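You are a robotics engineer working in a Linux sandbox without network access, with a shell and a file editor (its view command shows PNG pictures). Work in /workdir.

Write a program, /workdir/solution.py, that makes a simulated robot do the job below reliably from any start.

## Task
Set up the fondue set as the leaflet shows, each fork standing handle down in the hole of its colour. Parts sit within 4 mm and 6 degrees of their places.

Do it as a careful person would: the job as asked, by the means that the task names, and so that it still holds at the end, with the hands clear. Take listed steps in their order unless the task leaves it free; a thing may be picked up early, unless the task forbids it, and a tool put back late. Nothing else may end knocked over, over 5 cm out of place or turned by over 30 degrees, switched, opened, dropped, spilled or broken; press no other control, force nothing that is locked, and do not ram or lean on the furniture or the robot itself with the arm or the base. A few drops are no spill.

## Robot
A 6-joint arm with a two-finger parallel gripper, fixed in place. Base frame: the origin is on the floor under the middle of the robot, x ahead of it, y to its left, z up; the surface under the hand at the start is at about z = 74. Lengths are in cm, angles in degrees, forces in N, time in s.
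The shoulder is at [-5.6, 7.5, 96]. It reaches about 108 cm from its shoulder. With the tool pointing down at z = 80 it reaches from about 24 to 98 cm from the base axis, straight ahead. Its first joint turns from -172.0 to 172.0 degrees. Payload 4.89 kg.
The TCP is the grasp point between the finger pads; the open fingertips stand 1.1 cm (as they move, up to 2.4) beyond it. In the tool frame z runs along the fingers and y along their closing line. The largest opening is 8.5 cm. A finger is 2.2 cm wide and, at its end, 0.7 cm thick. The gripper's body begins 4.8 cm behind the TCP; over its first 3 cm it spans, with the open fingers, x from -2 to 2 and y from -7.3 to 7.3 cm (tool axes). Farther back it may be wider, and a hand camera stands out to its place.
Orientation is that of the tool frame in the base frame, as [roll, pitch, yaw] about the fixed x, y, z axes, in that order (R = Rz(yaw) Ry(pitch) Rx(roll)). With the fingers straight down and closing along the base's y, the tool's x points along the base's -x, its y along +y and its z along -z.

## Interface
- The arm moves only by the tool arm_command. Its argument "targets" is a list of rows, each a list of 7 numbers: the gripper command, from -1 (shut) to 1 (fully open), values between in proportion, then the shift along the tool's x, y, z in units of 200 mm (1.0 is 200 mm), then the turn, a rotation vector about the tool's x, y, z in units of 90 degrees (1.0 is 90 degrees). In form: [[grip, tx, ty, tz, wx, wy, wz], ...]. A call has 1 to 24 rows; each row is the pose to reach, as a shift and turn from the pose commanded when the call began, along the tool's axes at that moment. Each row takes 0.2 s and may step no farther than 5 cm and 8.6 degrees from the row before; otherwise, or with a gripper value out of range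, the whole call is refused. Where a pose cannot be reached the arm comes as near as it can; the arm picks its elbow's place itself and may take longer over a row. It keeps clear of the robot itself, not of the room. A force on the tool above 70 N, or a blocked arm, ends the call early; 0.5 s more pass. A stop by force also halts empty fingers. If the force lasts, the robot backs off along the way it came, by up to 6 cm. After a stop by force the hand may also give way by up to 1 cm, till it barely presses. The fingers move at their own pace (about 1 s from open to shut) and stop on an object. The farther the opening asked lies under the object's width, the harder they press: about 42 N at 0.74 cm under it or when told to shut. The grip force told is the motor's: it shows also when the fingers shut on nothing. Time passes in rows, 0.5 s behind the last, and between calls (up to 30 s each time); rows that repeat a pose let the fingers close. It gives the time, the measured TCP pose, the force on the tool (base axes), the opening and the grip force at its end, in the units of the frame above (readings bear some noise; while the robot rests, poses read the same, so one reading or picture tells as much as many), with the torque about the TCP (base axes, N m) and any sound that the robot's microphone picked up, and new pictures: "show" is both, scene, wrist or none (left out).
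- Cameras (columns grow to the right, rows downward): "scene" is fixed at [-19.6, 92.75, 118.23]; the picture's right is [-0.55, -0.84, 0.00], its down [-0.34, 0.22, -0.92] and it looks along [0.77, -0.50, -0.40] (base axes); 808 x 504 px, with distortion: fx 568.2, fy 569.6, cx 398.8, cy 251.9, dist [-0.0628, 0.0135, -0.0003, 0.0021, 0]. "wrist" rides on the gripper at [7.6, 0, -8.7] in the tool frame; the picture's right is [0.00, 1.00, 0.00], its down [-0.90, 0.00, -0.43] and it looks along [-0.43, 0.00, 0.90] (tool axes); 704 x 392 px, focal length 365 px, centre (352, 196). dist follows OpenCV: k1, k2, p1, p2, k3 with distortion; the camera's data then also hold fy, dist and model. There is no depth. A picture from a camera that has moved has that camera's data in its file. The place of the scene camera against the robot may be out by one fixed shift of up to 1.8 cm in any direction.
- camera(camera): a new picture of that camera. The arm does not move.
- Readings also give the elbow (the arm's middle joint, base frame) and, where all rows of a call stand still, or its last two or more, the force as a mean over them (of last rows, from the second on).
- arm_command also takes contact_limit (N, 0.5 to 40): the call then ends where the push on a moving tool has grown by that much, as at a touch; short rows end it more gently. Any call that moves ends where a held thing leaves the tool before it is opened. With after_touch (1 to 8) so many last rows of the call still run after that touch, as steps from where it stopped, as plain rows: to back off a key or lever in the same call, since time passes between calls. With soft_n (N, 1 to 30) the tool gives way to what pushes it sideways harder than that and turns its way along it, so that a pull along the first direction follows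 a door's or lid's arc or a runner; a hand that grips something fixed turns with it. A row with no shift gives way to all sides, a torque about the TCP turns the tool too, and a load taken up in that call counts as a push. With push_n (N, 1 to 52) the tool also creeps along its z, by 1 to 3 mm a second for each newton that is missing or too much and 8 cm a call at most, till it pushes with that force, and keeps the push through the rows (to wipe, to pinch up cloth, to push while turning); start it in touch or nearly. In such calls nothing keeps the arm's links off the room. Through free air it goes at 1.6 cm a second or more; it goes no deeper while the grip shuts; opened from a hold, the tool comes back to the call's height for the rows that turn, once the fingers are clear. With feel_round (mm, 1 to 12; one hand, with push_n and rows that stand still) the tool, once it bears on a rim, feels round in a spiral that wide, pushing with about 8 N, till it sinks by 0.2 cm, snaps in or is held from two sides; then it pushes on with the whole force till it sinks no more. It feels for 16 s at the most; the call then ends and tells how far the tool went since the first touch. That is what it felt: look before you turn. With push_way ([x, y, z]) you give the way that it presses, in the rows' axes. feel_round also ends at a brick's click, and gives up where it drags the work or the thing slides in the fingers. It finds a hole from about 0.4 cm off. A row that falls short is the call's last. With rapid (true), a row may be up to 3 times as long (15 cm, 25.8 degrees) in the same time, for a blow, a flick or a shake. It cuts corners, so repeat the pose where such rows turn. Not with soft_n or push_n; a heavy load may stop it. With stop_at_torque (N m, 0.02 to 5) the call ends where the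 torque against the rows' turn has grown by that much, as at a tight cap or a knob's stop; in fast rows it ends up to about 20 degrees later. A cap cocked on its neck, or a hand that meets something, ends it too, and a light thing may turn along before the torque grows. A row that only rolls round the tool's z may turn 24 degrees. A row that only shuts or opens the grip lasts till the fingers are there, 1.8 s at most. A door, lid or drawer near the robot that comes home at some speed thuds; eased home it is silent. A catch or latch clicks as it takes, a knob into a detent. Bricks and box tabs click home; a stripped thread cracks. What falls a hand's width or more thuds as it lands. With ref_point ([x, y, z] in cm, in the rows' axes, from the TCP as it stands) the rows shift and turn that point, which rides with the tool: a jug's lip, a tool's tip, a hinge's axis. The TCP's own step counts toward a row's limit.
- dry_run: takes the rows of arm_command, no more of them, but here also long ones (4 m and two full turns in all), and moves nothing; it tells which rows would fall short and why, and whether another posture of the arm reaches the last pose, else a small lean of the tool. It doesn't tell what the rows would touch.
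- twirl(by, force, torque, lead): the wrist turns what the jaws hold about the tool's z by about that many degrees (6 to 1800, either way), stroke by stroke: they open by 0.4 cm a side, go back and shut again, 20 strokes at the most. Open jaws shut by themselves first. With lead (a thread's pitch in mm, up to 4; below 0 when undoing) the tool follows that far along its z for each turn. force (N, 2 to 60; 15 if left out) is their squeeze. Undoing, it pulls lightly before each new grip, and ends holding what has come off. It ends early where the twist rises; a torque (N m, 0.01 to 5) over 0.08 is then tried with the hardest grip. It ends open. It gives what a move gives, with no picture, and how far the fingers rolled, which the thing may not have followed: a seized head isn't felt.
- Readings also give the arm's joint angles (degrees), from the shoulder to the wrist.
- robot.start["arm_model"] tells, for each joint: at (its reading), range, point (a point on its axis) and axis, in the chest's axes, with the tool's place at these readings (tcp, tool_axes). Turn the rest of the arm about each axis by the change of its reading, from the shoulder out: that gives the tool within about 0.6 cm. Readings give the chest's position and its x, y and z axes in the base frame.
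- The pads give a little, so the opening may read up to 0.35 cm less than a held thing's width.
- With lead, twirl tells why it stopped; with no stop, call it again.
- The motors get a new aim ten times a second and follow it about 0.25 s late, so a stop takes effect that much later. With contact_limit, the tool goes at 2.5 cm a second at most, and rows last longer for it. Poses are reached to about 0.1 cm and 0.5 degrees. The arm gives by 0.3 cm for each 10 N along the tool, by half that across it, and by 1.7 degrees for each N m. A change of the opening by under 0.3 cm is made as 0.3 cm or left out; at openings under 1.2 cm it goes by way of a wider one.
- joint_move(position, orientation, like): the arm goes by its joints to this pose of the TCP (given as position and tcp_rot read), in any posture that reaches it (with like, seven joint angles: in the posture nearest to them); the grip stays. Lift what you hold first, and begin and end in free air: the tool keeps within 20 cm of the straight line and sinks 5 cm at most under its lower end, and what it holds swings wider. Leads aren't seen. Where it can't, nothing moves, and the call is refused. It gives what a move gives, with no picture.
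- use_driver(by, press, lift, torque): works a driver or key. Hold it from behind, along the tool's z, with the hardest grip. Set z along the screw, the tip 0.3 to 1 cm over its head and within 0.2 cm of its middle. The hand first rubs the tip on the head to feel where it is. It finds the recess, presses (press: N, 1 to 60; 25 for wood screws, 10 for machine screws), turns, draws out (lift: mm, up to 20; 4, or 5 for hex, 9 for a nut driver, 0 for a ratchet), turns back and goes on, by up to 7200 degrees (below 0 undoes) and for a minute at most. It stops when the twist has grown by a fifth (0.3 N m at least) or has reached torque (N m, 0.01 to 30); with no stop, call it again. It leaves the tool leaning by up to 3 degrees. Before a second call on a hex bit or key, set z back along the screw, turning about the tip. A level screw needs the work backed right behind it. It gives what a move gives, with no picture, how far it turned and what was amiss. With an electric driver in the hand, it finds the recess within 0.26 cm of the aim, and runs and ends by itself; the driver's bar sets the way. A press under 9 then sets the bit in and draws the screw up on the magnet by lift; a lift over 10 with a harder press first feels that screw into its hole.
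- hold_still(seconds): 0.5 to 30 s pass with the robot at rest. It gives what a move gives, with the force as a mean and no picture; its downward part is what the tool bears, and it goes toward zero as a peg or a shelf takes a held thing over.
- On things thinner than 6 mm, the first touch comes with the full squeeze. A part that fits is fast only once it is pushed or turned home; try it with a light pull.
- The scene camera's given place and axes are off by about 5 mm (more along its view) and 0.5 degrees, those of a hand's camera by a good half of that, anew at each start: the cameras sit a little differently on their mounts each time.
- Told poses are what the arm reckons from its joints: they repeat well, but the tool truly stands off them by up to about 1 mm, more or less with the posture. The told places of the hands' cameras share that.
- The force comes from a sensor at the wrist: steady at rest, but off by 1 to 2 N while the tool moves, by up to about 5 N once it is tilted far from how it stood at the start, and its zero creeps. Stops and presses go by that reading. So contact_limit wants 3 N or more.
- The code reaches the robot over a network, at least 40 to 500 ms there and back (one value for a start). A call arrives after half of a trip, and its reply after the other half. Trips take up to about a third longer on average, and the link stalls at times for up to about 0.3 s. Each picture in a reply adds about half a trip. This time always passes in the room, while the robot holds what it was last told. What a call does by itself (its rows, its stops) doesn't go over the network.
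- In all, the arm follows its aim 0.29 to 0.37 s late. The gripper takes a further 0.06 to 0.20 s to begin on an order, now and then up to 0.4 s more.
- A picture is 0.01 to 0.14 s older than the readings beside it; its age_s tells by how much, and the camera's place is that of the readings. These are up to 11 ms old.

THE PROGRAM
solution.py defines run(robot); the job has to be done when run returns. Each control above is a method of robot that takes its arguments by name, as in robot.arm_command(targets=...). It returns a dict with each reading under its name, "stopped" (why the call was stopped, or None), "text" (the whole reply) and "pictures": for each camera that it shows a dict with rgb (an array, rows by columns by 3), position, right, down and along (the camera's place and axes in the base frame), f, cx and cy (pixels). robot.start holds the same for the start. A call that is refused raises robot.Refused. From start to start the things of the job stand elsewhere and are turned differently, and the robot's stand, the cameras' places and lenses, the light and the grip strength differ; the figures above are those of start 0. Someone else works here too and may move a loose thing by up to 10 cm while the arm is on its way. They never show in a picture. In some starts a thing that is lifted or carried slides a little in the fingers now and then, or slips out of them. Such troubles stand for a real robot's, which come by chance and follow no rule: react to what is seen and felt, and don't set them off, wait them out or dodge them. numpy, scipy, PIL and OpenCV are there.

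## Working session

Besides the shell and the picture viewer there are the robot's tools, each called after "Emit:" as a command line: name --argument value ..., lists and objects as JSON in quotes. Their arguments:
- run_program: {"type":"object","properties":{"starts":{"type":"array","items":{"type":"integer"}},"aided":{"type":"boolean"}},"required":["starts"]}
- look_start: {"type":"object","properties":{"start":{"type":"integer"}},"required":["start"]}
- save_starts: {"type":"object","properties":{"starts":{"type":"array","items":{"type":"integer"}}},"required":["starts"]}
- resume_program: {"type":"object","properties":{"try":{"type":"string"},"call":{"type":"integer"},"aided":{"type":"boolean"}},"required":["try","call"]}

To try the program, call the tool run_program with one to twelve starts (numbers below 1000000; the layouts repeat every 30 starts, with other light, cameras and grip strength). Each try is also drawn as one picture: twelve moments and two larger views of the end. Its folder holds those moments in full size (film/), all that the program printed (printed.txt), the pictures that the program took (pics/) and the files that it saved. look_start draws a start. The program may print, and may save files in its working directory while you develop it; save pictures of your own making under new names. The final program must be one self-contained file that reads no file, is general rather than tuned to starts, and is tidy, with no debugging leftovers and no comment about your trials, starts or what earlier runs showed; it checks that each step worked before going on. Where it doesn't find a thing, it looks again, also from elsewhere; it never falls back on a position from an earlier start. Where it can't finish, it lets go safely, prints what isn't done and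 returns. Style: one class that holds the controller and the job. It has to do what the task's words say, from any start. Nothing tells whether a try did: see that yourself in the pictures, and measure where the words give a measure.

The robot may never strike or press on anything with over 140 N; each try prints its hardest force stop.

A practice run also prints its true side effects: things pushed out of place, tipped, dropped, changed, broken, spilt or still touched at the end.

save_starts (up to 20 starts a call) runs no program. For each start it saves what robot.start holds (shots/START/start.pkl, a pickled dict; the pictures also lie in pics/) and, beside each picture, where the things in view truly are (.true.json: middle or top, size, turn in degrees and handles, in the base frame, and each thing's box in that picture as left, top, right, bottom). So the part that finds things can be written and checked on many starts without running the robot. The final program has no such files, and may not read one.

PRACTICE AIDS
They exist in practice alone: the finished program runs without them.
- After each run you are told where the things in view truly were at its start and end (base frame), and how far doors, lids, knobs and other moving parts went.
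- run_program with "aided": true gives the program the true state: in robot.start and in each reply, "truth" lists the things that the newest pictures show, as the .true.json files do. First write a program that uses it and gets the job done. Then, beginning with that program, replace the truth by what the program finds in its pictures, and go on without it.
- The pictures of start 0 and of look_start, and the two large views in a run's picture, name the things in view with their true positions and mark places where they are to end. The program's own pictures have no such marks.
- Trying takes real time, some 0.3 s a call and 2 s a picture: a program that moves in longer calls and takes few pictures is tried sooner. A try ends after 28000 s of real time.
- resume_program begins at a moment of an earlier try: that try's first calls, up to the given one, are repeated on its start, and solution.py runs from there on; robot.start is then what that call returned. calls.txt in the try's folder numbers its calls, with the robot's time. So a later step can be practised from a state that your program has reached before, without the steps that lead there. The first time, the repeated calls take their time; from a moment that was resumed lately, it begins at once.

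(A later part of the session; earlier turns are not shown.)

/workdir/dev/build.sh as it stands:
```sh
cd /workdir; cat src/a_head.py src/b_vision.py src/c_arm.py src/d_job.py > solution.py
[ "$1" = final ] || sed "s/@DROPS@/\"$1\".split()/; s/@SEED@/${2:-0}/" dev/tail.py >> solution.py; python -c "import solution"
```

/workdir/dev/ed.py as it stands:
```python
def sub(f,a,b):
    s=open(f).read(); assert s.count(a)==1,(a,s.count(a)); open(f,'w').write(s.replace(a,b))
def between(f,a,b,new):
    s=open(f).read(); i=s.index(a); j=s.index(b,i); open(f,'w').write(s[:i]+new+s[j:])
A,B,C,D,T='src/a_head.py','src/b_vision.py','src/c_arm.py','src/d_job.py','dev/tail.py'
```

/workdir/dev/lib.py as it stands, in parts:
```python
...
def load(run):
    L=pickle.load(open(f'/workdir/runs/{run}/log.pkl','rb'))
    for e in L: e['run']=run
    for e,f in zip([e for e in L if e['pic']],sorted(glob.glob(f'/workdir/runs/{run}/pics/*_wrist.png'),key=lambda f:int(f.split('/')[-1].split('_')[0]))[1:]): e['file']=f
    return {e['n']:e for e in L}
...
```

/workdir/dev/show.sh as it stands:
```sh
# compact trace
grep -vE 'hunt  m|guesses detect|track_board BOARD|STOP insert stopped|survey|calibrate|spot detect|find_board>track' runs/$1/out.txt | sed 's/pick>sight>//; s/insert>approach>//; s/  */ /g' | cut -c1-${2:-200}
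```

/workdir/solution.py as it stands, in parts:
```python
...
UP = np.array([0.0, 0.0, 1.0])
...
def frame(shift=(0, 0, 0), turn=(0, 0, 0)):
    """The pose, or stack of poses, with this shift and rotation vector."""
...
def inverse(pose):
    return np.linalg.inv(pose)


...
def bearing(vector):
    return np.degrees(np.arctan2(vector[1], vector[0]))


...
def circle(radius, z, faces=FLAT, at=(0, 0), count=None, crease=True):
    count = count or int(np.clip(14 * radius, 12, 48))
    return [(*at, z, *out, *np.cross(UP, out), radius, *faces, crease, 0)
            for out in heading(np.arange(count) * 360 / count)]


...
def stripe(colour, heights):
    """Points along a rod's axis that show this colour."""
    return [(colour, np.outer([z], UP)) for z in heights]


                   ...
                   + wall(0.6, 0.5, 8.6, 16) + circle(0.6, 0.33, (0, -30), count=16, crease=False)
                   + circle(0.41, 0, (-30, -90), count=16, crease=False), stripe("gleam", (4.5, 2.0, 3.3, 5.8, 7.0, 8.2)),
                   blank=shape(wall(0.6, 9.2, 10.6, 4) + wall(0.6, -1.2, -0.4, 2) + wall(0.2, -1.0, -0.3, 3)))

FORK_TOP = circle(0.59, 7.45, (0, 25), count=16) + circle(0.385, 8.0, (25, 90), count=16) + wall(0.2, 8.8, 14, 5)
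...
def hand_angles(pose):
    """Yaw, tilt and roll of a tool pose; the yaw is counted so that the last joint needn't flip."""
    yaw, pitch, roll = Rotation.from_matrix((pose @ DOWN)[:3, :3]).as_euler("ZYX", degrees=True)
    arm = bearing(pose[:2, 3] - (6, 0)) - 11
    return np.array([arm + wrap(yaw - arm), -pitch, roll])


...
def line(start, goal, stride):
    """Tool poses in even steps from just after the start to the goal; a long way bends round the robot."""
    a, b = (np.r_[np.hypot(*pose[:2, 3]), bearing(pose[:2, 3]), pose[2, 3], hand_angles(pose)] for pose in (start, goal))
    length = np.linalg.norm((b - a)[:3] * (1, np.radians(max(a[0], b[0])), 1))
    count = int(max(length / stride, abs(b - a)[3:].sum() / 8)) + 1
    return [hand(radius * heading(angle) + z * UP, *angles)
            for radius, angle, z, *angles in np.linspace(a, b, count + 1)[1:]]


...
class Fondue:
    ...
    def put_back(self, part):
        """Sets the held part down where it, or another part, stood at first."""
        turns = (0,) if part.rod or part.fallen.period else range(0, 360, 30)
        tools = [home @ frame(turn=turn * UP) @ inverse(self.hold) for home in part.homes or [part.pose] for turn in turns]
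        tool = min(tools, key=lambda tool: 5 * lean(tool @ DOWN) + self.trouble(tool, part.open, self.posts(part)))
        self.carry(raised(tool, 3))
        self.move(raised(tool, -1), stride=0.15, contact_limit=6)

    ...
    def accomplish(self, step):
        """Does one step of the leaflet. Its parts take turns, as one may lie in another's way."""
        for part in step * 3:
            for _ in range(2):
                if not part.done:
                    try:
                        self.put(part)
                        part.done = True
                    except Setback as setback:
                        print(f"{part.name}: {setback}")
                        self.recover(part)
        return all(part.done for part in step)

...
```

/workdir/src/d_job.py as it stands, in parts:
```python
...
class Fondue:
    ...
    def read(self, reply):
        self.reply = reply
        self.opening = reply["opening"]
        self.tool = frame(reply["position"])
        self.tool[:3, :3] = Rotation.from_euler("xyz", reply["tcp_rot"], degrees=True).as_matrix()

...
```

```bash
cd /workdir; for r in 25 26 27 29; do echo "### $r"; sh dev/show.sh 018_start$r 210 | awk '/^== (candle|tea)/{p=1} /^== leg/{p=0} p' | head -34; done
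```

```text
### 25
== candle cup t 45.2 # 11
 #12 grip hand [75. -0. 0.] in part [-0. -0. 3.] rel 0
 #13 pick m [0.89 0.9 ] e 0.96 52 d [-0.03 -0.01 0.05] [-0.1 -0. 0.2] err [ 0.02 -0.06 0.01] lean 0.1/0 yaw 0.2/-43.0
 #20 STOP pick stopped in row 5: the held thing left the tool; th [12.83 73.52 81.08] F [0.0, -0.2, -0.7] op 3.72
SETBACK candle cup #20 pick it slipped out of the fingers
== candle cup t 69.9 # 22
 LIES [(array([-35.7, -9.1, -1.6]), 0)]
HUNT #28 [12.82 73.47 75.33] 0.92 [0.94 0.94 0.94] err [ 0.02 -0.1 0.02] lean 0.7/0 yaw 144.3/-44.0 lean 1 to -100 8s
 #28 grip hand [114. 1. -0.] in part [-0. 0. 3.] rel 0
 #29 pick m [0.93 0.92 0.91 0.9 ] e 0.93 51 d [-0.01 0.01 -0.03] [-0.4 -0. 2.6] err [ 0.01 -0.09 -0.01] lean 0.3/0 yaw 146.9/-44.0
 #36 gauge m [0.71] e 0.71 33 d [ 0.03 0.04 -0.04] [ 0.2 -0.1 -0. ] err [ 0. 0. -0.08] lean 0.3/0 yaw 77.3/-114.0
 #36 gauge m [0.71] e 0.71 33 d [ 0.04 0.04 -0.05] [ 0.2 -0.2 -0. ] err [ 0.01 0.01 -0.09] lean 0.3/0 yaw 77.4/-114.0
 #42 insert>is_down>gauge m [0.74] e 0.74 35 d [ 0.01 0. -0.02] [-0. -0.2 0. ] err [-0.01 -0.03 -0.03] lean 0.3/0 yaw 77.9/-113.0
 #42 insert>is_down>gauge m [0.74] e 0.74 35 d [ 0.01 0. -0.02] [-0.1 -0.2 0. ] err [-0.01 -0.02 -0.03] lean 0.3/0 yaw 77.9/-113.0
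 #42 release in board [-0.08 0.07 -0.03] lean 0.3 tool [48.3 -0.3 -0. ] turn 90 F [0.0, 0.6, 0.4]
 #46 is_seated m [0.92 0.48] e 0.90 49 d [-0.02 0.07 0.09] [ 0.2 -0.1 -0. ] err [-0.04 -0.09 0.04] lean 0.2/0 yaw -42.1/-113.0
== tea light t 150.3 # 46
 #47 grip hand [75. -0. 0.] in part [-0. -0. 3.3] rel 0
 #48 pick m [0.85 0.83] e 0.89 37 d [-0.06 -0.02 0.04] [-0.2 -0. 0.1] err [ 0.05 -0.05 -0.02] lean 0.2/0 yaw 0.1/-43.0
 #57 gauge m [0.83] e 0.83 28 d [ 0.06 0.05 -0.06] [ 0.1 0.1 -0. ] err [ 0.01 0.01 -0.16] lean 0.4/0 yaw -27.0/-70.0
 #57 gauge m [0.83] e 0.83 28 d [ 0.06 0.05 -0.06] [ 0.1 0.1 -0. ] err [ 0.01 0.01 -0.17] lean 0.4/0 yaw -27.0/-70.0
 #61 insert>is_down>gauge m [0.85] e 0.85 29 d [ 0.01 0. -0.01] [ 0. 0.1 -0. ] err [ 0.02 -0.02 -0.18] lean 0.1/0 yaw -27.0/-70.0
 #61 insert>is_down>gauge m [0.85] e 0.85 29 d [ 0.01 0. -0.01] [0. 0.1 0. ] err [ 0.02 -0.02 -0.18] lean 0.1/0 yaw -27.0/-70.0
 #61 release in board [-0.01 0.03 -0.12] lean 0.1 tool [47.9 0.2 -0.2] turn 90 F [-0.4, 0.4, 0.5]
 #65 is_seated m [0.92 0.87] e 0.87 36 d [-0.03 -0.05 -0.03] [-0.6 -0. -0. ] err [ 0.01 -0.1 -0.02] lean 0.6/0 yaw -42.2/-70.0
### 26
== candle cup t 57.9 # 13
 #14 grip hand [75. 0. -0.] in part [-0. -0. 3.] rel 0
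 #15 pick m [0.86 0.9 ] e 0.95 51 d [-0.06 0.01 0.13] [ 0.1 -0. -0. ] err [-0.06 -0.03 0.02] lean 0.1/0 yaw -0.0/-41.0
 #21 STOP carry stopped in row 5: the held thing left the tool; th [13.96 57.24 82.78] F [-0.9, 0.0, -0.8] op 4.04
SETBACK candle cup #21 carry it slipped out of the fingers
== candle cup t 86.8 # 23
 LIES [(array([-31.9, -11.5, -1.6]), 0)]
HUNT #29 [13.76 57.1 76.75] 0.89 [0.92 0.85 0.93] err [-0.01 0.01 -0.09] lean 2.6/0 yaw -125.5/-42.0 lean 3 to -47 8s
 #29 grip hand [25. -1. 2.] in part [ 0. -0. 3.] rel 0
 #31 pick m [0.89 0.72 0.87 0.92] e 0.93 50 d [-0.02 0.01 0.11] [-0.7 -0.7 0. ] err [-0.03 0.02 0.02] lean 1.6/0 yaw -125.5/-42.0
 #41 gauge m [0.76] e 0.76 36 d [ 0.04 -0.01 -0.05] [-0.4 -0.8 -0. ] err [ 0. 0.04 -0.08] lean 1.0/2 yaw -104.3/-21.0
 #41 gauge m [0.76] e 0.76 36 d [ 0.05 -0.01 -0.06] [-0.4 -1. -0.1] err [ 0.01 0.05 -0.09] lean 1.2/2 yaw -104.3/-21.0
 #45 insert>is_down>gauge m [0.73] e 0.73 34 d [-0.02 0.01 0.05] [ 0.1 -0.1 0. ] err [-0.06 0.05 -0.03] lean 0.4/0 yaw -104.3/-21.0
 #45 insert>is_down>gauge m [0.73] e 0.73 34 d [-0.03 0.01 0.06] [0.1 0. 0. ] err [-0.06 0.04 -0.02] lean 0.3/0 yaw -104.3/-21.0
 #45 release in board [ 0. 0.04 -0.05] lean 0.4 tool [45.6 -0.3 0.2] turn 90 F [-0.7, 0.3, -0.3]
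 #49 is_seated m [0.94 0.49] e 0.89 48 d [ 0. -0.03 0.07] [0.4 0.1 0.2] err [-0.1 0.02 0.04] lean 0.4/0 yaw -43.9/-21.0
== tea light t 176.1 # 49
 #50 grip hand [60. 0. -0.] in part [-0. -0. 3.3] rel 0
 #51 pick m [0.85 0.87] e 0.87 36 d [ 0.01 0. -0. ] [ 0. -0. -0.] err [-0.03 -0.01 0.02] lean 0.0/0 yaw -0.0/-41.0
 #57 gauge m [0.78] e 0.78 26 d [ 0.09 0. -0.04] [-0. -0.1 -0. ] err [-0.01 0.11 -0.06] lean 0.3/0 yaw -13.6/-55.0
 #57 gauge m [0.78] e 0.78 27 d [ 0.11 0. -0.06] [-0. -0.3 -0. ] err [-0. 0.13 -0.08] lean 0.4/0 yaw -13.6/-55.0
 #61 insert>is_down>gauge m [0.83] e 0.83 28 d [-0.01 0. 0.06] [-0. 0. 0.] err [-0.03 0.04 -0.14] lean 0.1/0 yaw -14.1/-55.0
 #61 insert>is_down>gauge m [0.82] e 0.82 27 d [-0.01 0. 0.07] [-0. 0. 0.] err [-0.03 0.04 -0.14] lean 0.2/0 yaw -14.1/-55.0
 #61 release in board [ 0.04 0.04 -0.1 ] lean 0.1 tool [45.5 -0.2 0.2] turn 90 F [-1.3, 0.0, -0.4]
 #65 is_seated m [0.94 0.78] e 0.78 32 d [ 0.03 -0.04 0.01] [ 1. -1. 0.] err [-0.05 0.01 0.04] lean 1.4/0 yaw -44.1/-55.0
### 27
== candle cup t 46.9 # 11
 #12 grip hand [90. 0. -0.] in part [-0. -0. 3.] rel 0
 #13 pick m [0.96 0.97] e 0.97 53 d [ 0.03 0.04 -0.06] [-0.1 -0.1 -0. ] err [-0.01 -0.04 -0.03] lean 0.1/0 yaw -0.0/-54.0
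 #20 gauge m [0.76] e 0.76 35 d [ 0.02 -0.02 -0.06] [ 0.1 -0.6 -0. ] err [ 0.07 0.02 -0.06] lean 0.9/1 yaw -40.4/-94.0
 #20 gauge m [0.76] e 0.76 35 d [ 0.04 -0.02 -0.08] [ 0.1 -0.8 -0. ] err [ 0.08 0.03 -0.08] lean 1.1/1 yaw -40.4/-94.0
 #24 insert>is_down>gauge m [0.73] e 0.73 33 d [-0.03 -0.01 0.03] [ 0. -0.4 -0. ] err [ 0.06 0.04 -0.03] lean 0.4/0 yaw -40.5/-94.0
 #24 insert>is_down>gauge m [0.73] e 0.73 33 d [-0.02 -0. 0.03] [-0. -0.4 0. ] err [ 0.06 0.04 -0.04] lean 0.4/0 yaw -40.4/-94.0
 #24 release in board [-0. 0.02 -0. ] lean 0.4 tool [49.4 -0.7 -0.3] turn 90 F [0.5, 0.0, 0.8]
 #28 is_seated m [0.95 0.53] e 0.93 51 d [ 0.12 -0.06 -0.26] [ 3. 2. -0.] err [ 0.16 -0.04 -0.3 ] lean 3.6/0 yaw -40.5/-95.0
== tea light t 96.0 # 28
 #29 grip hand [75. 0. -0.] in part [-0. -0. 3.3] rel 0
 #30 pick m [0.89 0.91] e 0.91 38 d [0.02 0.01 0. ] [ 0.2 0. -0. ] err [-0.01 -0. 0.02] lean 0.2/0 yaw -0.0/-54.0
SETBACK tea light #34 pick the fingers did not close on it
== tea light t 118.3 # 36
 LIES [(array([-30.8, -7.3, -1.6]), 0)]
HUNT #42 [16.03 67.59 75.85] 0.90 [0.9 0.92 0.94] err [-0.04 -0.01 0.01] lean 1.8/0 yaw 99.2/-51.0 lean 2 to -35 7s
 #42 grip hand [39. -0. 2.] in part [-0. 0. 3.3] rel 0
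 #43 pick m [0.89 0.91 0.93 0.91] e 0.91 37 d [ 0.02 -0.04 0.01] [-0.3 -0.9 -0.2] err [-0.02 -0.05 0.02] lean 0.9/0 yaw 99.0/-51.0
 #53 gauge m [0.85] e 0.85 28 d [ 0.07 -0.03 -0.13] [-0.3 -0.3 -0. ] err [ 0.02 -0.01 -0.16] lean 0.5/1 yaw 109.5/-41.0
 #53 gauge m [0.85] e 0.85 28 d [ 0.08 -0.03 -0.15] [-0.4 -0.5 -0. ] err [ 0.02 -0. -0.17] lean 0.7/1 yaw 109.5/-41.0
 #56 insert>is_down>gauge m [0.87] e 0.87 29 d [ 0.02 0. -0.02] [-0.1 -0.8 0. ] err [ 0.05 0.13 -0.21] lean 0.6/0 yaw 109.6/-41.0
 #56 insert>is_down>gauge m [0.87] e 0.87 29 d [ 0.02 0. -0.02] [-0.1 -0.8 0. ] err [ 0.05 0.13 -0.21] lean 0.6/0 yaw 109.6/-41.0
 #56 release in board [-0. 0.04 -0.13] lean 0.6 tool [49.6 -0.6 0.2] turn 90 F [0.8, -0.1, 0.7]
 #60 is_seated m [0.96 0.93] e 0.93 38 d [-0.09 -0.11 -0.06] [-0.3 -0.9 0.2] err [-0.03 -0.06 -0.04] lean 1.0/0 yaw -40.2/-40.0
### 29
== candle cup t 47.5 # 11
 #12 grip hand [75. 0. -0.] in part [-0. -0. 3.] rel 0
 #13 pick m [0.94 0.95] e 0.95 51 d [ 0.03 0.01 -0.09] [ 0.3 -0.2 -0. ] err [-0.02 0.11 0.01] lean 0.3/0 yaw -0.0/-36.0
 #15 STOP pick stopped in row 19: the force on the tool changed b [14.52 56. 77.69] F [-0.8, -0.2, 2.7] op 6.84
SETBACK candle cup #17 pick the fingers did not close on it
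== candle cup t 70.9 # 19
 LIES [(array([-23.5, -19.5, -1.6]), 0)]
HUNT #25 [19.64 56. 75.53] 0.91 [0.93 0.92 0.93] err [-0. 0.1 0.08] lean 0.9/0 yaw 52.5/-32.0 lean 1 to 107 9s
 #25 grip hand [67. -1. -1.] in part [-0. -0. 3.] rel 0
 #26 pick m [0.92 0.92 0.92 0.92] e 0.93 50 d [ 0. 0.01 -0.04] [ 0.7 -0.1 0.1] err [0. 0.1 0.03] lean 0.4/0 yaw 52.5/-32.0
 #33 gauge m [0.65] e 0.65 30 d [ 0.02 -0.02 -0.08] [ 0.3 -0.3 -0. ] err [ 0.14 0.11 -0.01] lean 0.3/1 yaw 10.2/-75.0
 #33 gauge m [0.65] e 0.65 30 d [ 0.03 -0.02 -0.09] [ 0.3 -0.4 -0. ] err [ 0.15 0.11 -0.02] lean 0.3/1 yaw 10.2/-75.0
 #36 insert>is_down>gauge m [0.63] e 0.63 29 d [-0.01 0. 0.02] [0.2 0. 0.1] err [ 0.07 0.03 -0. ] lean 0.5/0 yaw 9.8/-76.0
 #36 insert>is_down>gauge m [0.63] e 0.63 29 d [-0.01 0. 0.02] [ 0.2 -0. 0.1] err [ 0.07 0.03 -0.01] lean 0.5/0 yaw 9.8/-76.0
 #36 release in board [ 0.02 0.03 -0.01] lean 0.5 tool [24.8 -0. -0.4] turn 90 F [-0.2, -0.3, 0.8]
 #40 is_seated m [0.94 0.77] e 0.94 51 d [-0.05 -0.02 0.06] [ 0.7 -0.8 -0.2] err [0. 0.04 0.06] lean 1.1/0 yaw -65.0/-76.0
== tea light t 150.2 # 40
 #41 grip hand [60. 0. 0.] in part [-0. -0. 3.3] rel 0
 #42 pick m [0.88 0.87] e 0.87 36 d [ 0.04 0. -0.1 ] [ 0.3 -0.2 0.2] err [ 0.01 0.1 -0.03] lean 0.4/0 yaw 0.2/-36.0
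 #48 gauge m [0.8] e 0.80 27 d [ 0.07 -0.02 -0.02] [ 0.2 0. -0.1] err [ 0.11 0.11 -0.13] lean 0.2/1 yaw -35.1/-71.0
 #48 gauge m [0.8] e 0.80 27 d [ 0.08 -0.02 -0.02] [ 0.2 -0.1 -0.1] err [ 0.11 0.11 -0.14] lean 0.1/1 yaw -35.2/-71.0
 #54 insert>is_down>gauge m [0.84] e 0.84 28 d [ 0.01 -0. -0.01] [ 0.1 -0.5 -0. ] err [ 0.17 0.14 -0.16] lean 0.4/0 yaw -34.7/-71.0
 #54 insert>is_down>gauge m [0.84] e 0.84 28 d [ 0.01 -0. -0.02] [ 0.1 -0.6 -0. ] err [ 0.18 0.14 -0.17] lean 0.5/0 yaw -34.7/-71.0
 #54 release in board [ 0.02 0.03 -0.12] lean 0.4 tool [25.5 0.4 -0.1] turn 90 F [-0.7, -0.2, 1.0]
 #58 is_seated m [0.92 0.87] e 0.87 36 d [-0.08 -0.02 -0.1 ] [ 1.1 -0.7 -0.3] err [ 0.09 0.1 -0.02] lean 1.3/0 yaw -65.2/-71.0
```

```bash
cd /workdir && grep -H "left the tool" runs/*/out.txt | grep -v "TEST DROP" | cut -c1-190; python - <<'E'
exec(open('/workdir/dev/lib.py').read())
for r,a,b in (('018_start25',14,22),('018_start26',16,23)):
    L=load(r)
    for n in range(a,b):
        d=L[n]; print(r,n,d['where'],d['time'],d['position'],d['opening'],d['finger_force'],d['force'],d['stopped'],d.get('sound'))
E
```

```text
runs/010_start16/out.txt:  #41 STOP put>approach>travel>move stopped in row 15: the held thing left the tool; t [46.76 49.56 91.17] F [0.1, 0.7, -0.2] op 3.36
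runs/016_start19/out.txt:  #230 STOP insert stopped in row 14: the held thing left the tool; t [46.94 51.89 86.5 ] F [-0.7, 0.4, 0.9] op 0.0
runs/017_start24/out.txt:  #75 STOP insert>approach>carry stopped in row 20: the held thing left the tool; t [33.76 48.32 84.34] F [0.3, 0.4, -0.3] op 3.23
runs/018_start25/out.txt:  #20 STOP pick stopped in row 5: the held thing left the tool; th [12.83 73.52 81.08] F [0.0, -0.2, -0.7] op 3.72
runs/018_start26/out.txt:  #21 STOP insert>approach>carry stopped in row 5: the held thing left the tool; th [13.96 57.24 82.78] F [-0.9, 0.0, -0.8] op 4.04
018_start25 14 pick 54.7 [12.77, 73.57, 82.87] 6.84 0.1 [0.2, -0.1, 0.4] None None
018_start25 15 pick 59.2 [12.85, 73.52, 77.41] 6.84 0.1 [-0.1, 0.1, 0.0] None None
018_start25 16 pick>settle 60.5 [12.85, 73.52, 77.36] 6.84 0.0 [0.2, 0.3, -0.2] None None
018_start25 17 pick>settle 61.6 [12.75, 73.56, 77.32] 6.84 0.0 [-0.3, -0.2, 0.2] None None
018_start25 18 pick>settle 62.7 [12.85, 73.53, 77.41] 6.84 0.1 [-0.6, -0.1, -0.2] None None
018_start25 19 pick 65.0 [12.85, 73.54, 77.42] 4.76 35.3 [-0.7, -0.4, 0.4] None None
018_start25 20 pick 66.5 [12.83, 73.52, 81.08] 3.72 0.0 [0.0, -0.2, -0.7] stopped in row 5: the held thing left the tool; the commanded pose is now the measured one None
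018_start25 21 recover>release 68.4 [12.83, 73.55, 81.11] 6.8 0.1 [-0.2, -0.1, -0.1] None None
018_start26 16 pick 70.2 [13.95, 57.24, 82.86] 6.84 0.0 [-1.1, 0.4, 0.0] None None
018_start26 17 pick 75.1 [13.92, 57.29, 77.37] 6.84 0.0 [-0.5, -0.3, 0.0] None None
018_start26 18 pick>settle 76.5 [13.92, 57.3, 77.36] 6.84 0.0 [-0.7, -0.1, -0.1] None None
018_start26 19 pick 78.8 [13.92, 57.3, 77.37] 4.8 21.0 [-0.7, -0.2, 0.1] None None
018_start26 20 pick 80.8 [13.96, 57.27, 81.39] 4.8 21.5 [-0.7, 0.1, -1.9] None None
018_start26 21 insert>approach>carry 82.6 [13.96, 57.24, 82.78] 4.04 0.1 [-0.9, 0.0, -0.8] stopped in row 5: the held thing left the tool; the commanded pose is now the measured one None
018_start26 22 recover>release 85.0 [13.96, 57.24, 82.78] 6.84 0.0 [-0.8, 0.1, -0.4] None None
```

```bash
cd /workdir && python - <<'E'
exec(open('dev/ed.py').read())
sub(A,"""                   + circle(0.41, 0, (-30, -90), count=16, crease=False), stripe("gleam", (4.5, 2.0, 3.3, 5.8, 7.0, 8.2)),
""","""                   + circle(0.41, 0, (-30, -90), count=16, crease=False),
                   stripe("gleam", (4.5, 2.0, 3.3, 5.8, 7.0, 8.2)),
""")
sub(C,"""    a, b = (np.r_[np.hypot(*pose[:2, 3]), bearing(pose[:2, 3]), pose[2, 3], hand_angles(pose)] for pose in (start, goal))
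""","""    a, b = (np.r_[np.hypot(*pose[:2, 3]), bearing(pose[:2, 3]), pose[2, 3], hand_angles(pose)]
            for pose in (start, goal))
""")
sub(D,"""        tools = [home @ frame(turn=turn * UP) @ inverse(self.hold) for home in part.homes or [part.pose] for turn in turns]
""","""        tools = [home @ frame(turn=turn * UP) @ inverse(self.hold)
                 for home in part.homes or [part.pose] for turn in turns]
""")
for f in (A,B,C,D):
    s=open(f).read().strip('\n')+'\n'
    open(f,'w').write(s if f==A else '\n\n'+s)
E
sh dev/build.sh final; awk 'length>120{print FILENAME": "FNR": "length}' solution.py; python -m pyflakes solution.py 2>&1 | head; python -m pycodestyle --max-line-length=120 solution.py 2>&1 | head; wc -l solution.py; grep -n "truth\|open(" solution.py
```

```text
python3.13: No module named pyflakes
python3.13: No module named pycodestyle
1041 solution.py
```

Emit:
run_program --starts '[100,101,102,103,104,105]'

```text
start 100: the program ran to its end; ended at 574 s after 208 calls; force stops 0; side effects: none; picture: runs/019_start100/film.png
truly, at the start (base frame, cm): fondue board middle [43.7, 44.1, 75.4], turned -39.0 degrees; stand leg middle [15.1, 68.6, 79.4], turned -44.0 degrees; stand leg middle [19.4, 64.5, 79.4], turned -44.0 degrees; stand leg middle [23.8, 60.3, 79.4], turned -44.0 degrees; candle cup middle [10.3, 62.1, 75.2], turned -44.0 degrees; tea light middle [17.5, 55.2, 75.2], turned -44.0 degrees; pot ring middle [26.4, 71.7, 75.7], turned -44.0 degrees; fondue pot middle [70.1, 25.6, 77.6], turned -50.0 degrees; red fondue fork middle [58.1, 15.8, 76.0], turned 132.0 degrees; yellow fondue fork middle [61.1, 18.4, 76.0], turned 132.0 degrees; blue fondue fork middle [55.0, 13.2, 76.0],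 turned 132.0 degrees; pot tray middle [64.7, 21.1, 75.1], turned -50.0 degrees; fondue set leaflet middle [68.0, 66.7, 87.3], turned -61.0 degrees; burner tray middle [20.8, 65.9, 75.0], turned -44.0 degrees
truly, at the end (base frame, cm): fondue board middle [43.7, 44.1, 75.4], turned -39.0 degrees; stand leg middle [43.5, 40.5, 79.6], turned -52.0 degrees; stand leg middle [45.0, 50.5, 79.6], turned -83.0 degrees; stand leg middle [35.6, 46.9, 79.6], turned -98.0 degrees; candle cup middle [41.3, 45.9, 77.0], turned -68.0 degrees; tea light middle [41.3, 45.8, 77.9], turned -67.0 degrees; pot ring middle [41.5, 46.0, 83.8], turned -39.0 degrees; fondue pot middle [39.5, 47.4, 86.6], turned -39.0 degrees; red fondue fork middle [47.5, 34.7, 84.2], turned 141.0 degrees; yellow fondue fork middle [50.6, 38.5, 84.2], turned 141.0 degrees; blue fondue fork middle [53.8, 42.4, 84.2], turned 141.0 degrees; pot tray middle [64.7, 21.1, 75.1], turned -50.0 degrees; fondue set leaflet middle [68.0, 66.7, 87.3], turned -61.0 degrees
The fondue set is set up.

start 101: the program ran to its end; ended at 667 s after 237 calls; force stops 0; side effects: none; picture: runs/019_start101/film.png
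truly, at the start (base frame, cm): fondue board middle [57.5, 52.2, 75.4], turned -55.0 degrees; stand leg middle [27.5, 75.9, 79.4], turned -46.0 degrees; stand leg middle [31.7, 71.6, 79.4], turned -46.0 degrees; stand leg middle [35.9, 67.3, 79.4], turned -46.0 degrees; candle cup middle [22.5, 69.6, 75.2], turned -46.0 degrees; tea light middle [29.4, 62.4, 75.2], turned -46.0 degrees; pot ring middle [38.9, 78.6, 75.7], turned -46.0 degrees; fondue pot middle [82.0, 34.8, 77.6], turned -30.0 degrees; red fondue fork middle [74.0, 21.5, 76.0], turned 152.0 degrees; yellow fondue fork middle [76.0, 25.0, 76.0], turned 152.0 degrees; blue fondue fork middle [72.0, 18.0, 76.0], turned 152.0 degrees; burner tray middle [33.2, 73.0, 75.0], turned -46.0 degrees
truly, at the end (base frame, cm): fondue board middle [57.5, 52.2, 75.4], turned -55.0 degrees; stand leg middle [56.3, 48.8, 79.6], turned -70.0 degrees; stand leg middle [50.5, 57.1, 79.6], turned -116.0 degrees; candle cup middle [55.7, 54.6, 77.0], turned -86.0 degrees; tea light middle [55.7, 54.5, 77.9], turned -71.0 degrees; pot ring middle [55.8, 54.7, 83.8], turned -55.0 degrees; fondue pot middle [54.5, 56.5, 86.6], turned -55.0 degrees; red fondue fork middle [58.6, 42.1, 84.2], turned 125.0 degrees; yellow fondue fork middle [62.6, 45.0, 84.2], turned 125.0 degrees; blue fondue fork middle [66.8, 47.9, 84.2], turned 125.0 degrees; pot tray middle [78.4, 28.7, 75.1], turned -30.0 degrees; fondue set leaflet middle [79.2, 72.8, 87.3], turned -41.0 degrees
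pot: it does not sit in its place
The fondue set is set up.

start 102: the program ran to its end; ended at 583 s after 201 calls; force stops 0; side effects: none; picture: runs/019_start102/film.png
truly, at the start (base frame, cm): fondue board middle [48.0, 48.3, 75.4], turned -37.0 degrees; stand leg middle [19.0, 72.5, 79.4], turned -41.0 degrees; stand leg middle [23.5, 68.6, 79.4], turned -41.0 degrees; stand leg middle [28.1, 64.7, 79.4], turned -41.0 degrees; candle cup middle [14.5, 65.8, 75.2], turned -41.0 degrees; tea light middle [22.1, 59.3, 75.2], turned -41.0 degrees; pot ring middle [30.1, 76.2, 75.7], turned -41.0 degrees; fondue pot middle [75.4, 28.5, 77.6], turned -61.0 degrees; red fondue fork middle [61.7, 21.3, 76.0], turned 120.0 degrees; yellow fondue fork middle [65.2, 23.2, 76.0], turned 120.0 degrees; blue fondue fork middle [58.2, 19.4, 76.0], turned 120.0 degrees; burner tray middle [24.8, 70.1, 75.0], turned -41.0 degrees
truly, at the end (base frame, cm): fondue board middle [48.0, 48.3, 75.4], turned -37.0 degrees; stand leg middle [47.9, 44.8, 79.6], turned -63.0 degrees; stand leg middle [49.1, 54.8, 79.6], turned -78.0 degrees; stand leg middle [39.9, 50.9, 79.6], turned -78.0 degrees; candle cup middle [45.6, 50.1, 77.0], turned -63.0 degrees; tea light middle [45.7, 50.1, 77.9], turned -63.0 degrees; pot ring middle [45.7, 50.1, 83.8], turned -37.0 degrees; fondue pot middle [43.8, 51.6, 86.6], turned -37.0 degrees; red fondue fork middle [52.1, 39.0, 84.2], turned 143.0 degrees; yellow fondue fork middle [55.1, 43.0, 84.2], turned 143.0 degrees; blue fondue fork middle [58.1, 47.0, 84.2], turned 143.0 degrees; pot tray middle [69.2, 25.2, 75.1], turned -61.0 degrees; fondue set leaflet middle [71.1, 70.2, 87.3], turned -44.0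 degrees
The fondue set is set up.

start 103: the program ran to its end; ended at 636 s after 214 calls; force stops 0; side effects: none; picture: runs/019_start103/film.png
truly, at the start (base frame, cm): fondue board middle [54.3, 47.1, 75.4], turned -61.0 degrees; stand leg middle [26.3, 72.3, 79.4], turned -48.0 degrees; stand leg middle [30.3, 67.8, 79.4], turned -48.0 degrees; stand leg middle [34.3, 63.3, 79.4], turned -48.0 degrees; candle cup middle [21.0, 66.2, 75.2], turned -48.0 degrees; tea light middle [27.7, 58.7, 75.2], turned -48.0 degrees; pot ring middle [37.8, 74.5, 75.7], turned -48.0 degrees; fondue pot middle [83.5, 27.3, 77.6], turned -62.0 degrees; red fondue fork middle [69.8, 20.2, 76.0], turned 120.0 degrees; yellow fondue fork middle [73.3, 22.1, 76.0], turned 120.0 degrees; blue fondue fork middle [66.2, 18.3, 76.0], turned 120.0 degrees; pot tray middle [77.3, 24.1, 75.1], turned -62.0 degrees
truly, at the end (base frame, cm): fondue board middle [54.3, 47.1, 75.4], turned -61.0 degrees; stand leg middle [52.7, 44.0, 79.6], turned -95.0 degrees; stand leg middle [58.0, 52.5, 79.6], turned -109.0 degrees; stand leg middle [47.9, 52.8, 79.6], turned -124.0 degrees; candle cup middle [52.9, 49.8, 77.0], turned -95.0 degrees; tea light middle [52.8, 49.7, 77.9], turned -80.0 degrees; pot ring middle [52.9, 49.8, 83.8], turned -62.0 degrees; fondue pot middle [51.8, 51.9, 86.6], turned -62.0 degrees; red fondue fork middle [54.2, 37.0, 84.2], turned 119.0 degrees; yellow fondue fork middle [58.6, 39.4, 84.2], turned 118.0 degrees; blue fondue fork middle [62.9, 41.8, 84.2], turned 119.0 degrees; pot tray middle [77.3, 24.1, 75.1], turned -62.0 degrees; fondue set leaflet middle [79.8, 69.7, 87.3], turned -58.0 degrees
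The fondue set is set up.

start 104: the program ran to its end; ended at 602 s after 226 calls; force stops 0; side effects: none; picture: runs/019_start104/film.png
truly, at the start (base frame, cm): fondue board middle [42.3, 47.3, 75.4], turned -67.0 degrees; stand leg middle [11.2, 72.3, 79.4], turned -50.0 degrees; stand leg middle [15.0, 67.7, 79.4], turned -50.0 degrees; stand leg middle [18.9, 63.1, 79.4], turned -50.0 degrees; candle cup middle [5.7, 66.5, 75.2], turned -50.0 degrees; tea light middle [12.1, 58.8, 75.2], turned -50.0 degrees; pot ring middle [22.8, 74.1, 75.7], turned -50.0 degrees; fondue pot middle [64.8, 29.6, 77.6], turned -42.0 degrees; red fondue fork middle [54.2, 18.3, 76.0], turned 139.0 degrees; yellow fondue fork middle [56.9, 21.3, 76.0], turned 139.0 degrees; blue fondue fork middle [51.5, 15.3, 76.0], turned 139.0 degrees; burner tray middle [16.6, 69.0, 75.0], turned -50.0 degrees
truly, at the end (base frame, cm): fondue board middle [42.3, 47.3, 75.4], turned -67.0 degrees; stand leg middle [40.4, 44.3, 79.6], turned -87.0 degrees; stand leg middle [46.5, 52.3, 79.6], turned -117.0 degrees; stand leg middle [36.5, 53.6, 79.6], turned -133.0 degrees; candle cup middle [41.1, 50.1, 77.0], turned -117.0 degrees; tea light middle [41.1, 50.1, 77.9], turned -103.0 degrees; pot ring middle [41.2, 50.0, 83.8], turned -67.0 degrees; fondue pot middle [40.3, 52.4, 86.6], turned -68.0 degrees; red fondue fork middle [41.0, 37.2, 84.2], turned 113.0 degrees; yellow fondue fork middle [45.7, 39.2, 84.2], turned 112.0 degrees; blue fondue fork middle [50.3, 41.1, 84.2], turned 113.0 degrees; pot tray middle [60.1, 24.5, 75.1], turned -42.0 degrees; fondue set leaflet middle [65.5, 70.6, 87.3], turned -53.0 degrees
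The fondue set is set up.

start 105: the program ran to its end; ended at 1707 s after 437 calls; force stops 0; side effects: none; picture: runs/019_start105/film.png
truly, at the start (base frame, cm): fondue board middle [53.6, 44.3, 75.4], turned -60.0 degrees; stand leg middle [21.4, 68.5, 79.4], turned -34.0 degrees; stand leg middle [26.4, 65.1, 79.4], turned -34.0 degrees; stand leg middle [31.4, 61.8, 79.4], turned -34.0 degrees; candle cup middle [17.8, 61.3, 75.2], turned -34.0 degrees; tea light middle [26.1, 55.7, 75.2], turned -34.0 degrees; pot ring middle [32.0, 73.4, 75.7], turned -34.0 degrees; fondue pot middle [79.0, 23.5, 77.6], turned -47.0 degrees; red fondue fork middle [67.4, 13.2, 76.0], turned 134.0 degrees; yellow fondue fork middle [70.4, 15.9, 76.0], turned 134.0 degrees; blue fondue fork middle [64.5, 10.5, 76.0], turned 134.0 degrees; burner tray middle [27.5, 66.8, 75.0], turned -34.0 degrees
truly, at the end (base frame, cm): fondue board middle [53.6, 44.3, 75.4], turned -60.0 degrees; stand leg middle [52.1, 41.1, 79.6], turned -79.0 degrees; stand leg middle [57.1, 49.9, 79.6], turned -109.0 degrees; stand leg middle [47.1, 49.8, 79.6], turned -124.0 degrees; candle cup middle [52.1, 46.9, 77.0], turned -79.0 degrees; tea light middle [52.1, 46.9, 77.9], turned -65.0 degrees; pot ring middle [52.2, 47.0, 83.8], turned -60.0 degrees; fondue pot middle [51.0, 49.0, 86.6], turned -60.0 degrees; red fondue fork middle [53.7, 34.2, 84.2], turned 149.0 degrees; yellow fondue fork middle [57.5, 37.2, 84.2], turned 120.0 degrees; blue fondue fork middle [62.4, 39.2, 84.2], turned 120.0 degrees
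red fork: it does not sit in its place
red fork: it does not sit in its place
red fork: it lies so that it can't be gripped
red fork: it does not sit in its place
red fork: it lies so that it can't be gripped
red fork: it lies so that it can't be gripped
Not done: red fork
```

```bash
cd /workdir && cat runs/019_start105/printed.txt | head; sed -n 185,262p runs/019_start105/calls.txt | cut -c1-170; ls runs/019_start105/pics | grep png | tail -n +55 | head -50 | tr '\n' ' '
```

```text
red fork: it does not sit in its place
red fork: it does not sit in its place
red fork: it lies so that it can't be gripped
red fork: it does not sit in its place
red fork: it lies so that it can't be gripped
red fork: it lies so that it can't be gripped
Not done: red fork
185 506.4 s arm_command
186 510.6 s arm_command
187 513.7 s arm_command
188 517.6 s arm_command
189 523.8 s arm_command
190 525.7 s arm_command
191 527.1 s arm_command
192 529.8 s arm_command
193 531.0 s arm_command
194 533.1 s arm_command
195 534.8 s arm_command
196 540.4 s arm_command
197 545.9 s arm_command
198 546.9 s arm_command
199 549.2 s arm_command
200 550.5 s arm_command
201 551.6 s arm_command
202 552.8 s arm_command
203 558.1 s arm_command
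204 560.1 s arm_command
205 561.6 s arm_command
206 565.5 s arm_command
207 569.7 s arm_command
208 572.9 s arm_command
209 577.1 s arm_command
210 579.2 s arm_command
211 580.7 s arm_command
212 584.9 s arm_command
213 588.1 s arm_command
214 592.3 s arm_command
215 595.4 s arm_command
216 599.7 s arm_command
217 603.2 s arm_command
218 607.0 s arm_command
219 614.2 s arm_command
220 617.6 s arm_command
221 621.0 s arm_command
222 636.4 s arm_command
223 639.8 s arm_command
224 643.2 s arm_command
225 656.9 s arm_command
226 663.2 s arm_command
227 667.8 s arm_command
228 672.0 s arm_command
229 677.9 s arm_command
230 684.6 s arm_command
231 690.0 s arm_command
232 695.9 s arm_command
233 698.5 s arm_command
234 704.1 s arm_command
235 707.4 s arm_command
236 712.5 s arm_command
237 719.3 s arm_command
238 725.0 s arm_command
239 730.6 s arm_command
240 731.7 s arm_command
241 737.4 s arm_command
242 739.9 s arm_command
243 741.4 s arm_command
244 745.9 s arm_command
245 747.0 s arm_command
246 748.2 s arm_command
247 749.3 s arm_command
248 750.4 s arm_command
249 752.7 s arm_command
250 754.5 s arm_command
251 758.9 s arm_command
252 761.1 s arm_command
253 762.4 s arm_command
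254 767.8 s arm_command
255 769.8 s arm_command
256 771.3 s arm_command
257 775.2 s arm_command
258 779.5 s arm_command
259 782.6 s arm_command
260 786.8 s arm_command
261 788.9 s arm_command
262 790.4 s arm_command
186_wrist.png 195_wrist.png 201_wrist.png 202_wrist.png 204_wrist.png 206_wrist.png 216_wrist.png 226_wrist.png 227_wrist.png 228_wrist.png 229_wrist.png 231_wrist.png 240_wrist.png 249_wrist.png 250_wrist.png 251_wrist.png 252_wrist.png 255_wrist.png 256_wrist.png 258_wrist.png 259_wrist.png 260_wrist.png 261_wrist.png 262_wrist.png 263_wrist.png 264_wrist.png 265_wrist.png 267_wrist.png 268_wrist.png 269_wrist.png 270_wrist.png 272_wrist.png 273_wrist.png 274_wrist.png 275_wrist.png 276_wrist.png 277_wrist.png 280_wrist.png 282_wrist.png 283_wrist.png 284_wrist.png 287_wrist.png 290_wrist.png 299_wrist.png 305_wrist.png 306_wrist.png 308_wrist.png 309_wrist.png 312_wrist.png 313_wrist.png 
```

View /workdir/runs/019_start105/film.png

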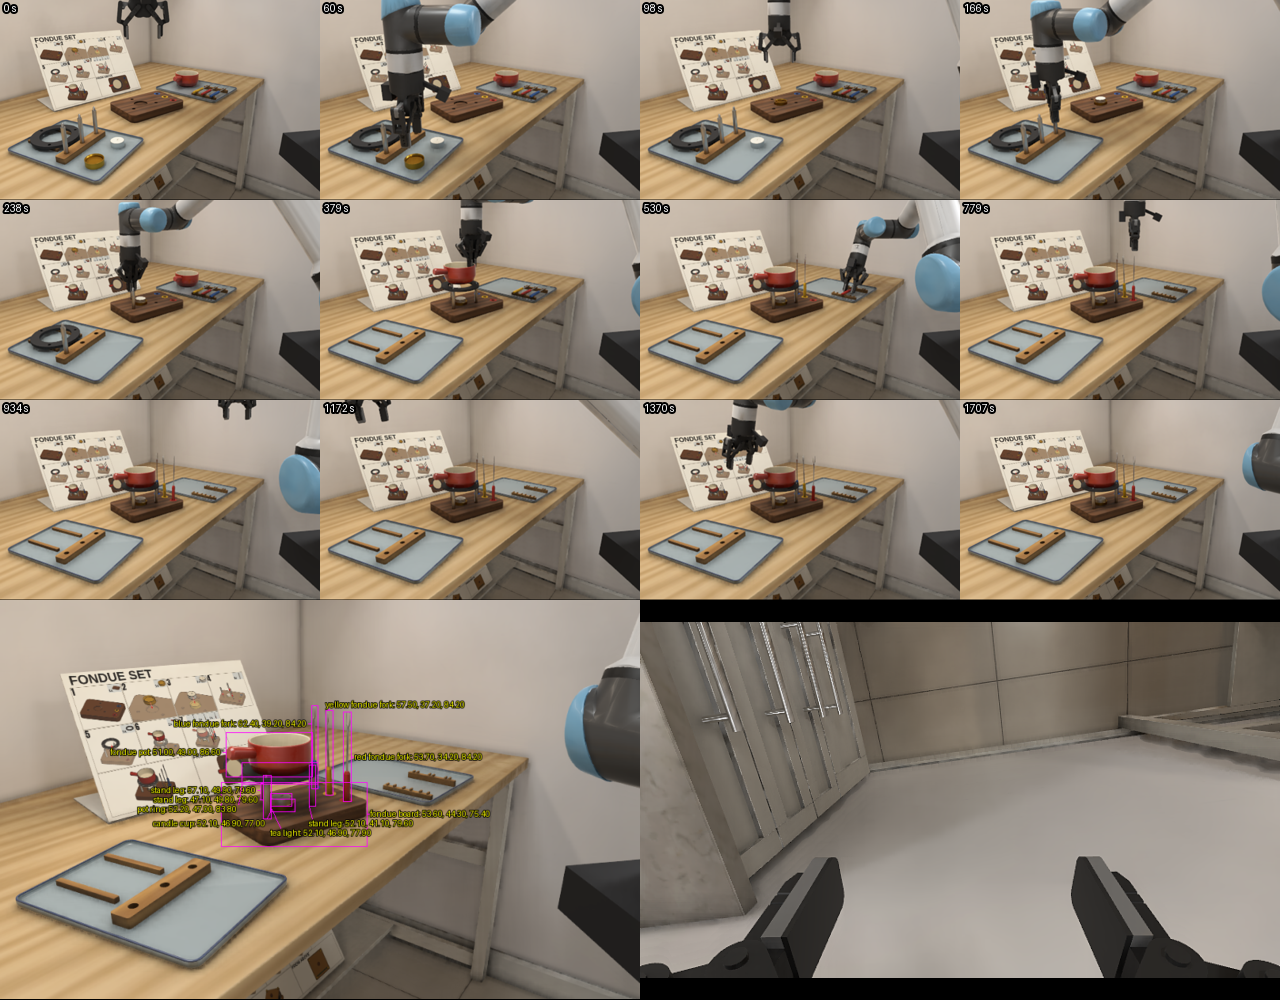

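```bash
cd /workdir && cat > dev/pp.py <<'E'
import cv2,glob,sys,numpy as np
run,a,b=sys.argv[1],int(sys.argv[2]),int(sys.argv[3]); sc=float(sys.argv[4]) if len(sys.argv)>4 else .6; cols=int(sys.argv[5]) if len(sys.argv)>5 else 3
n=lambda f:int(f.split('/')[-1].split('_')[0])
fs=[f for f in sorted(glob.glob(f'/workdir/runs/{run}/pics/*_wrist.png'),key=n) if a<=n(f)<=b]
ims=[cv2.putText(cv2.resize(cv2.imread(f),None,fx=sc,fy=sc,interpolation=cv2.INTER_AREA),str(n(f)),(5,16),0,.55,(0,255,255),2) for f in fs]
while len(ims)%cols: ims.append(ims[0]*0)
cv2.imwrite('/tmp/a.png',np.vstack([np.hstack(ims[i:i+cols]) for i in range(0,len(ims),cols)])); print([n(f) for f in fs])
E
python dev/pp.py 019_start105 170 229 0.7; cat runs/019_start105/pics/186_wrist.json
```

```text
[174, 178, 181, 182, 183, 186, 195, 201, 202, 204, 206, 216, 226, 227, 228, 229]
{"position": [70.97, 3.1, 87.28], "right": [-0.7438, -0.6684, 0.0057], "down": [-0.4209, 0.475, 0.7728], "along": [-0.5192, 0.5724, -0.6346], "f": 365.1, "cx": 352.0, "cy": 196.0, "age_s": 0.046}
```

View /tmp/a.png

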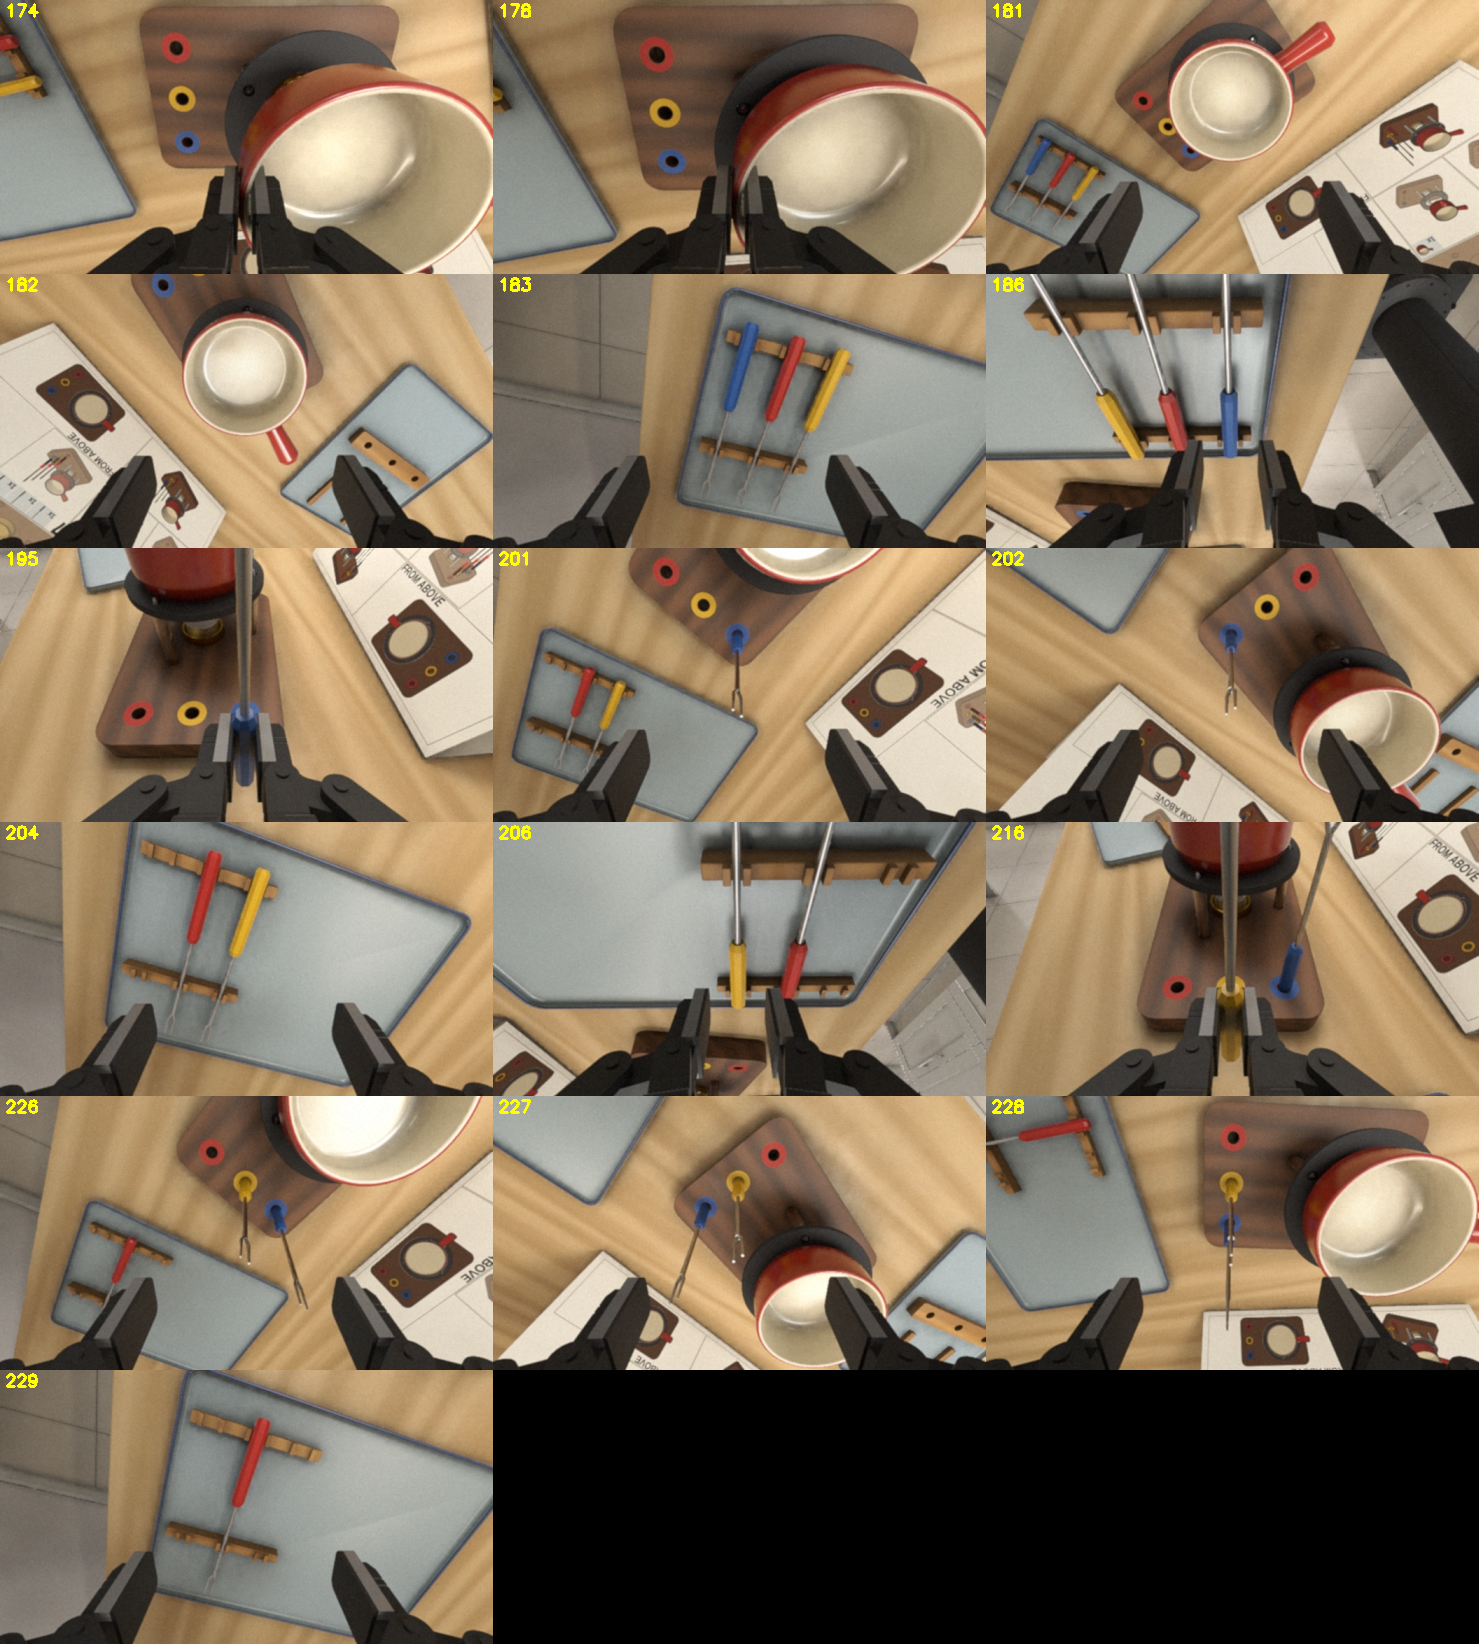

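```bash
cd /workdir && python dev/pp.py 019_start105 240 284 0.5 4; sh dev/build.sh; python - <<'E'
s=open('/workdir/solution.py').read().replace("for part in step * 3:","for part in step:")
open('/workdir/solution.py','w').write(s)
E
```

```text
[240, 249, 250, 251, 252, 255, 256, 258, 259, 260, 261, 262, 263, 264, 265, 267, 268, 269, 270, 272, 273, 274, 275, 276, 277, 280, 282, 283, 284]
```

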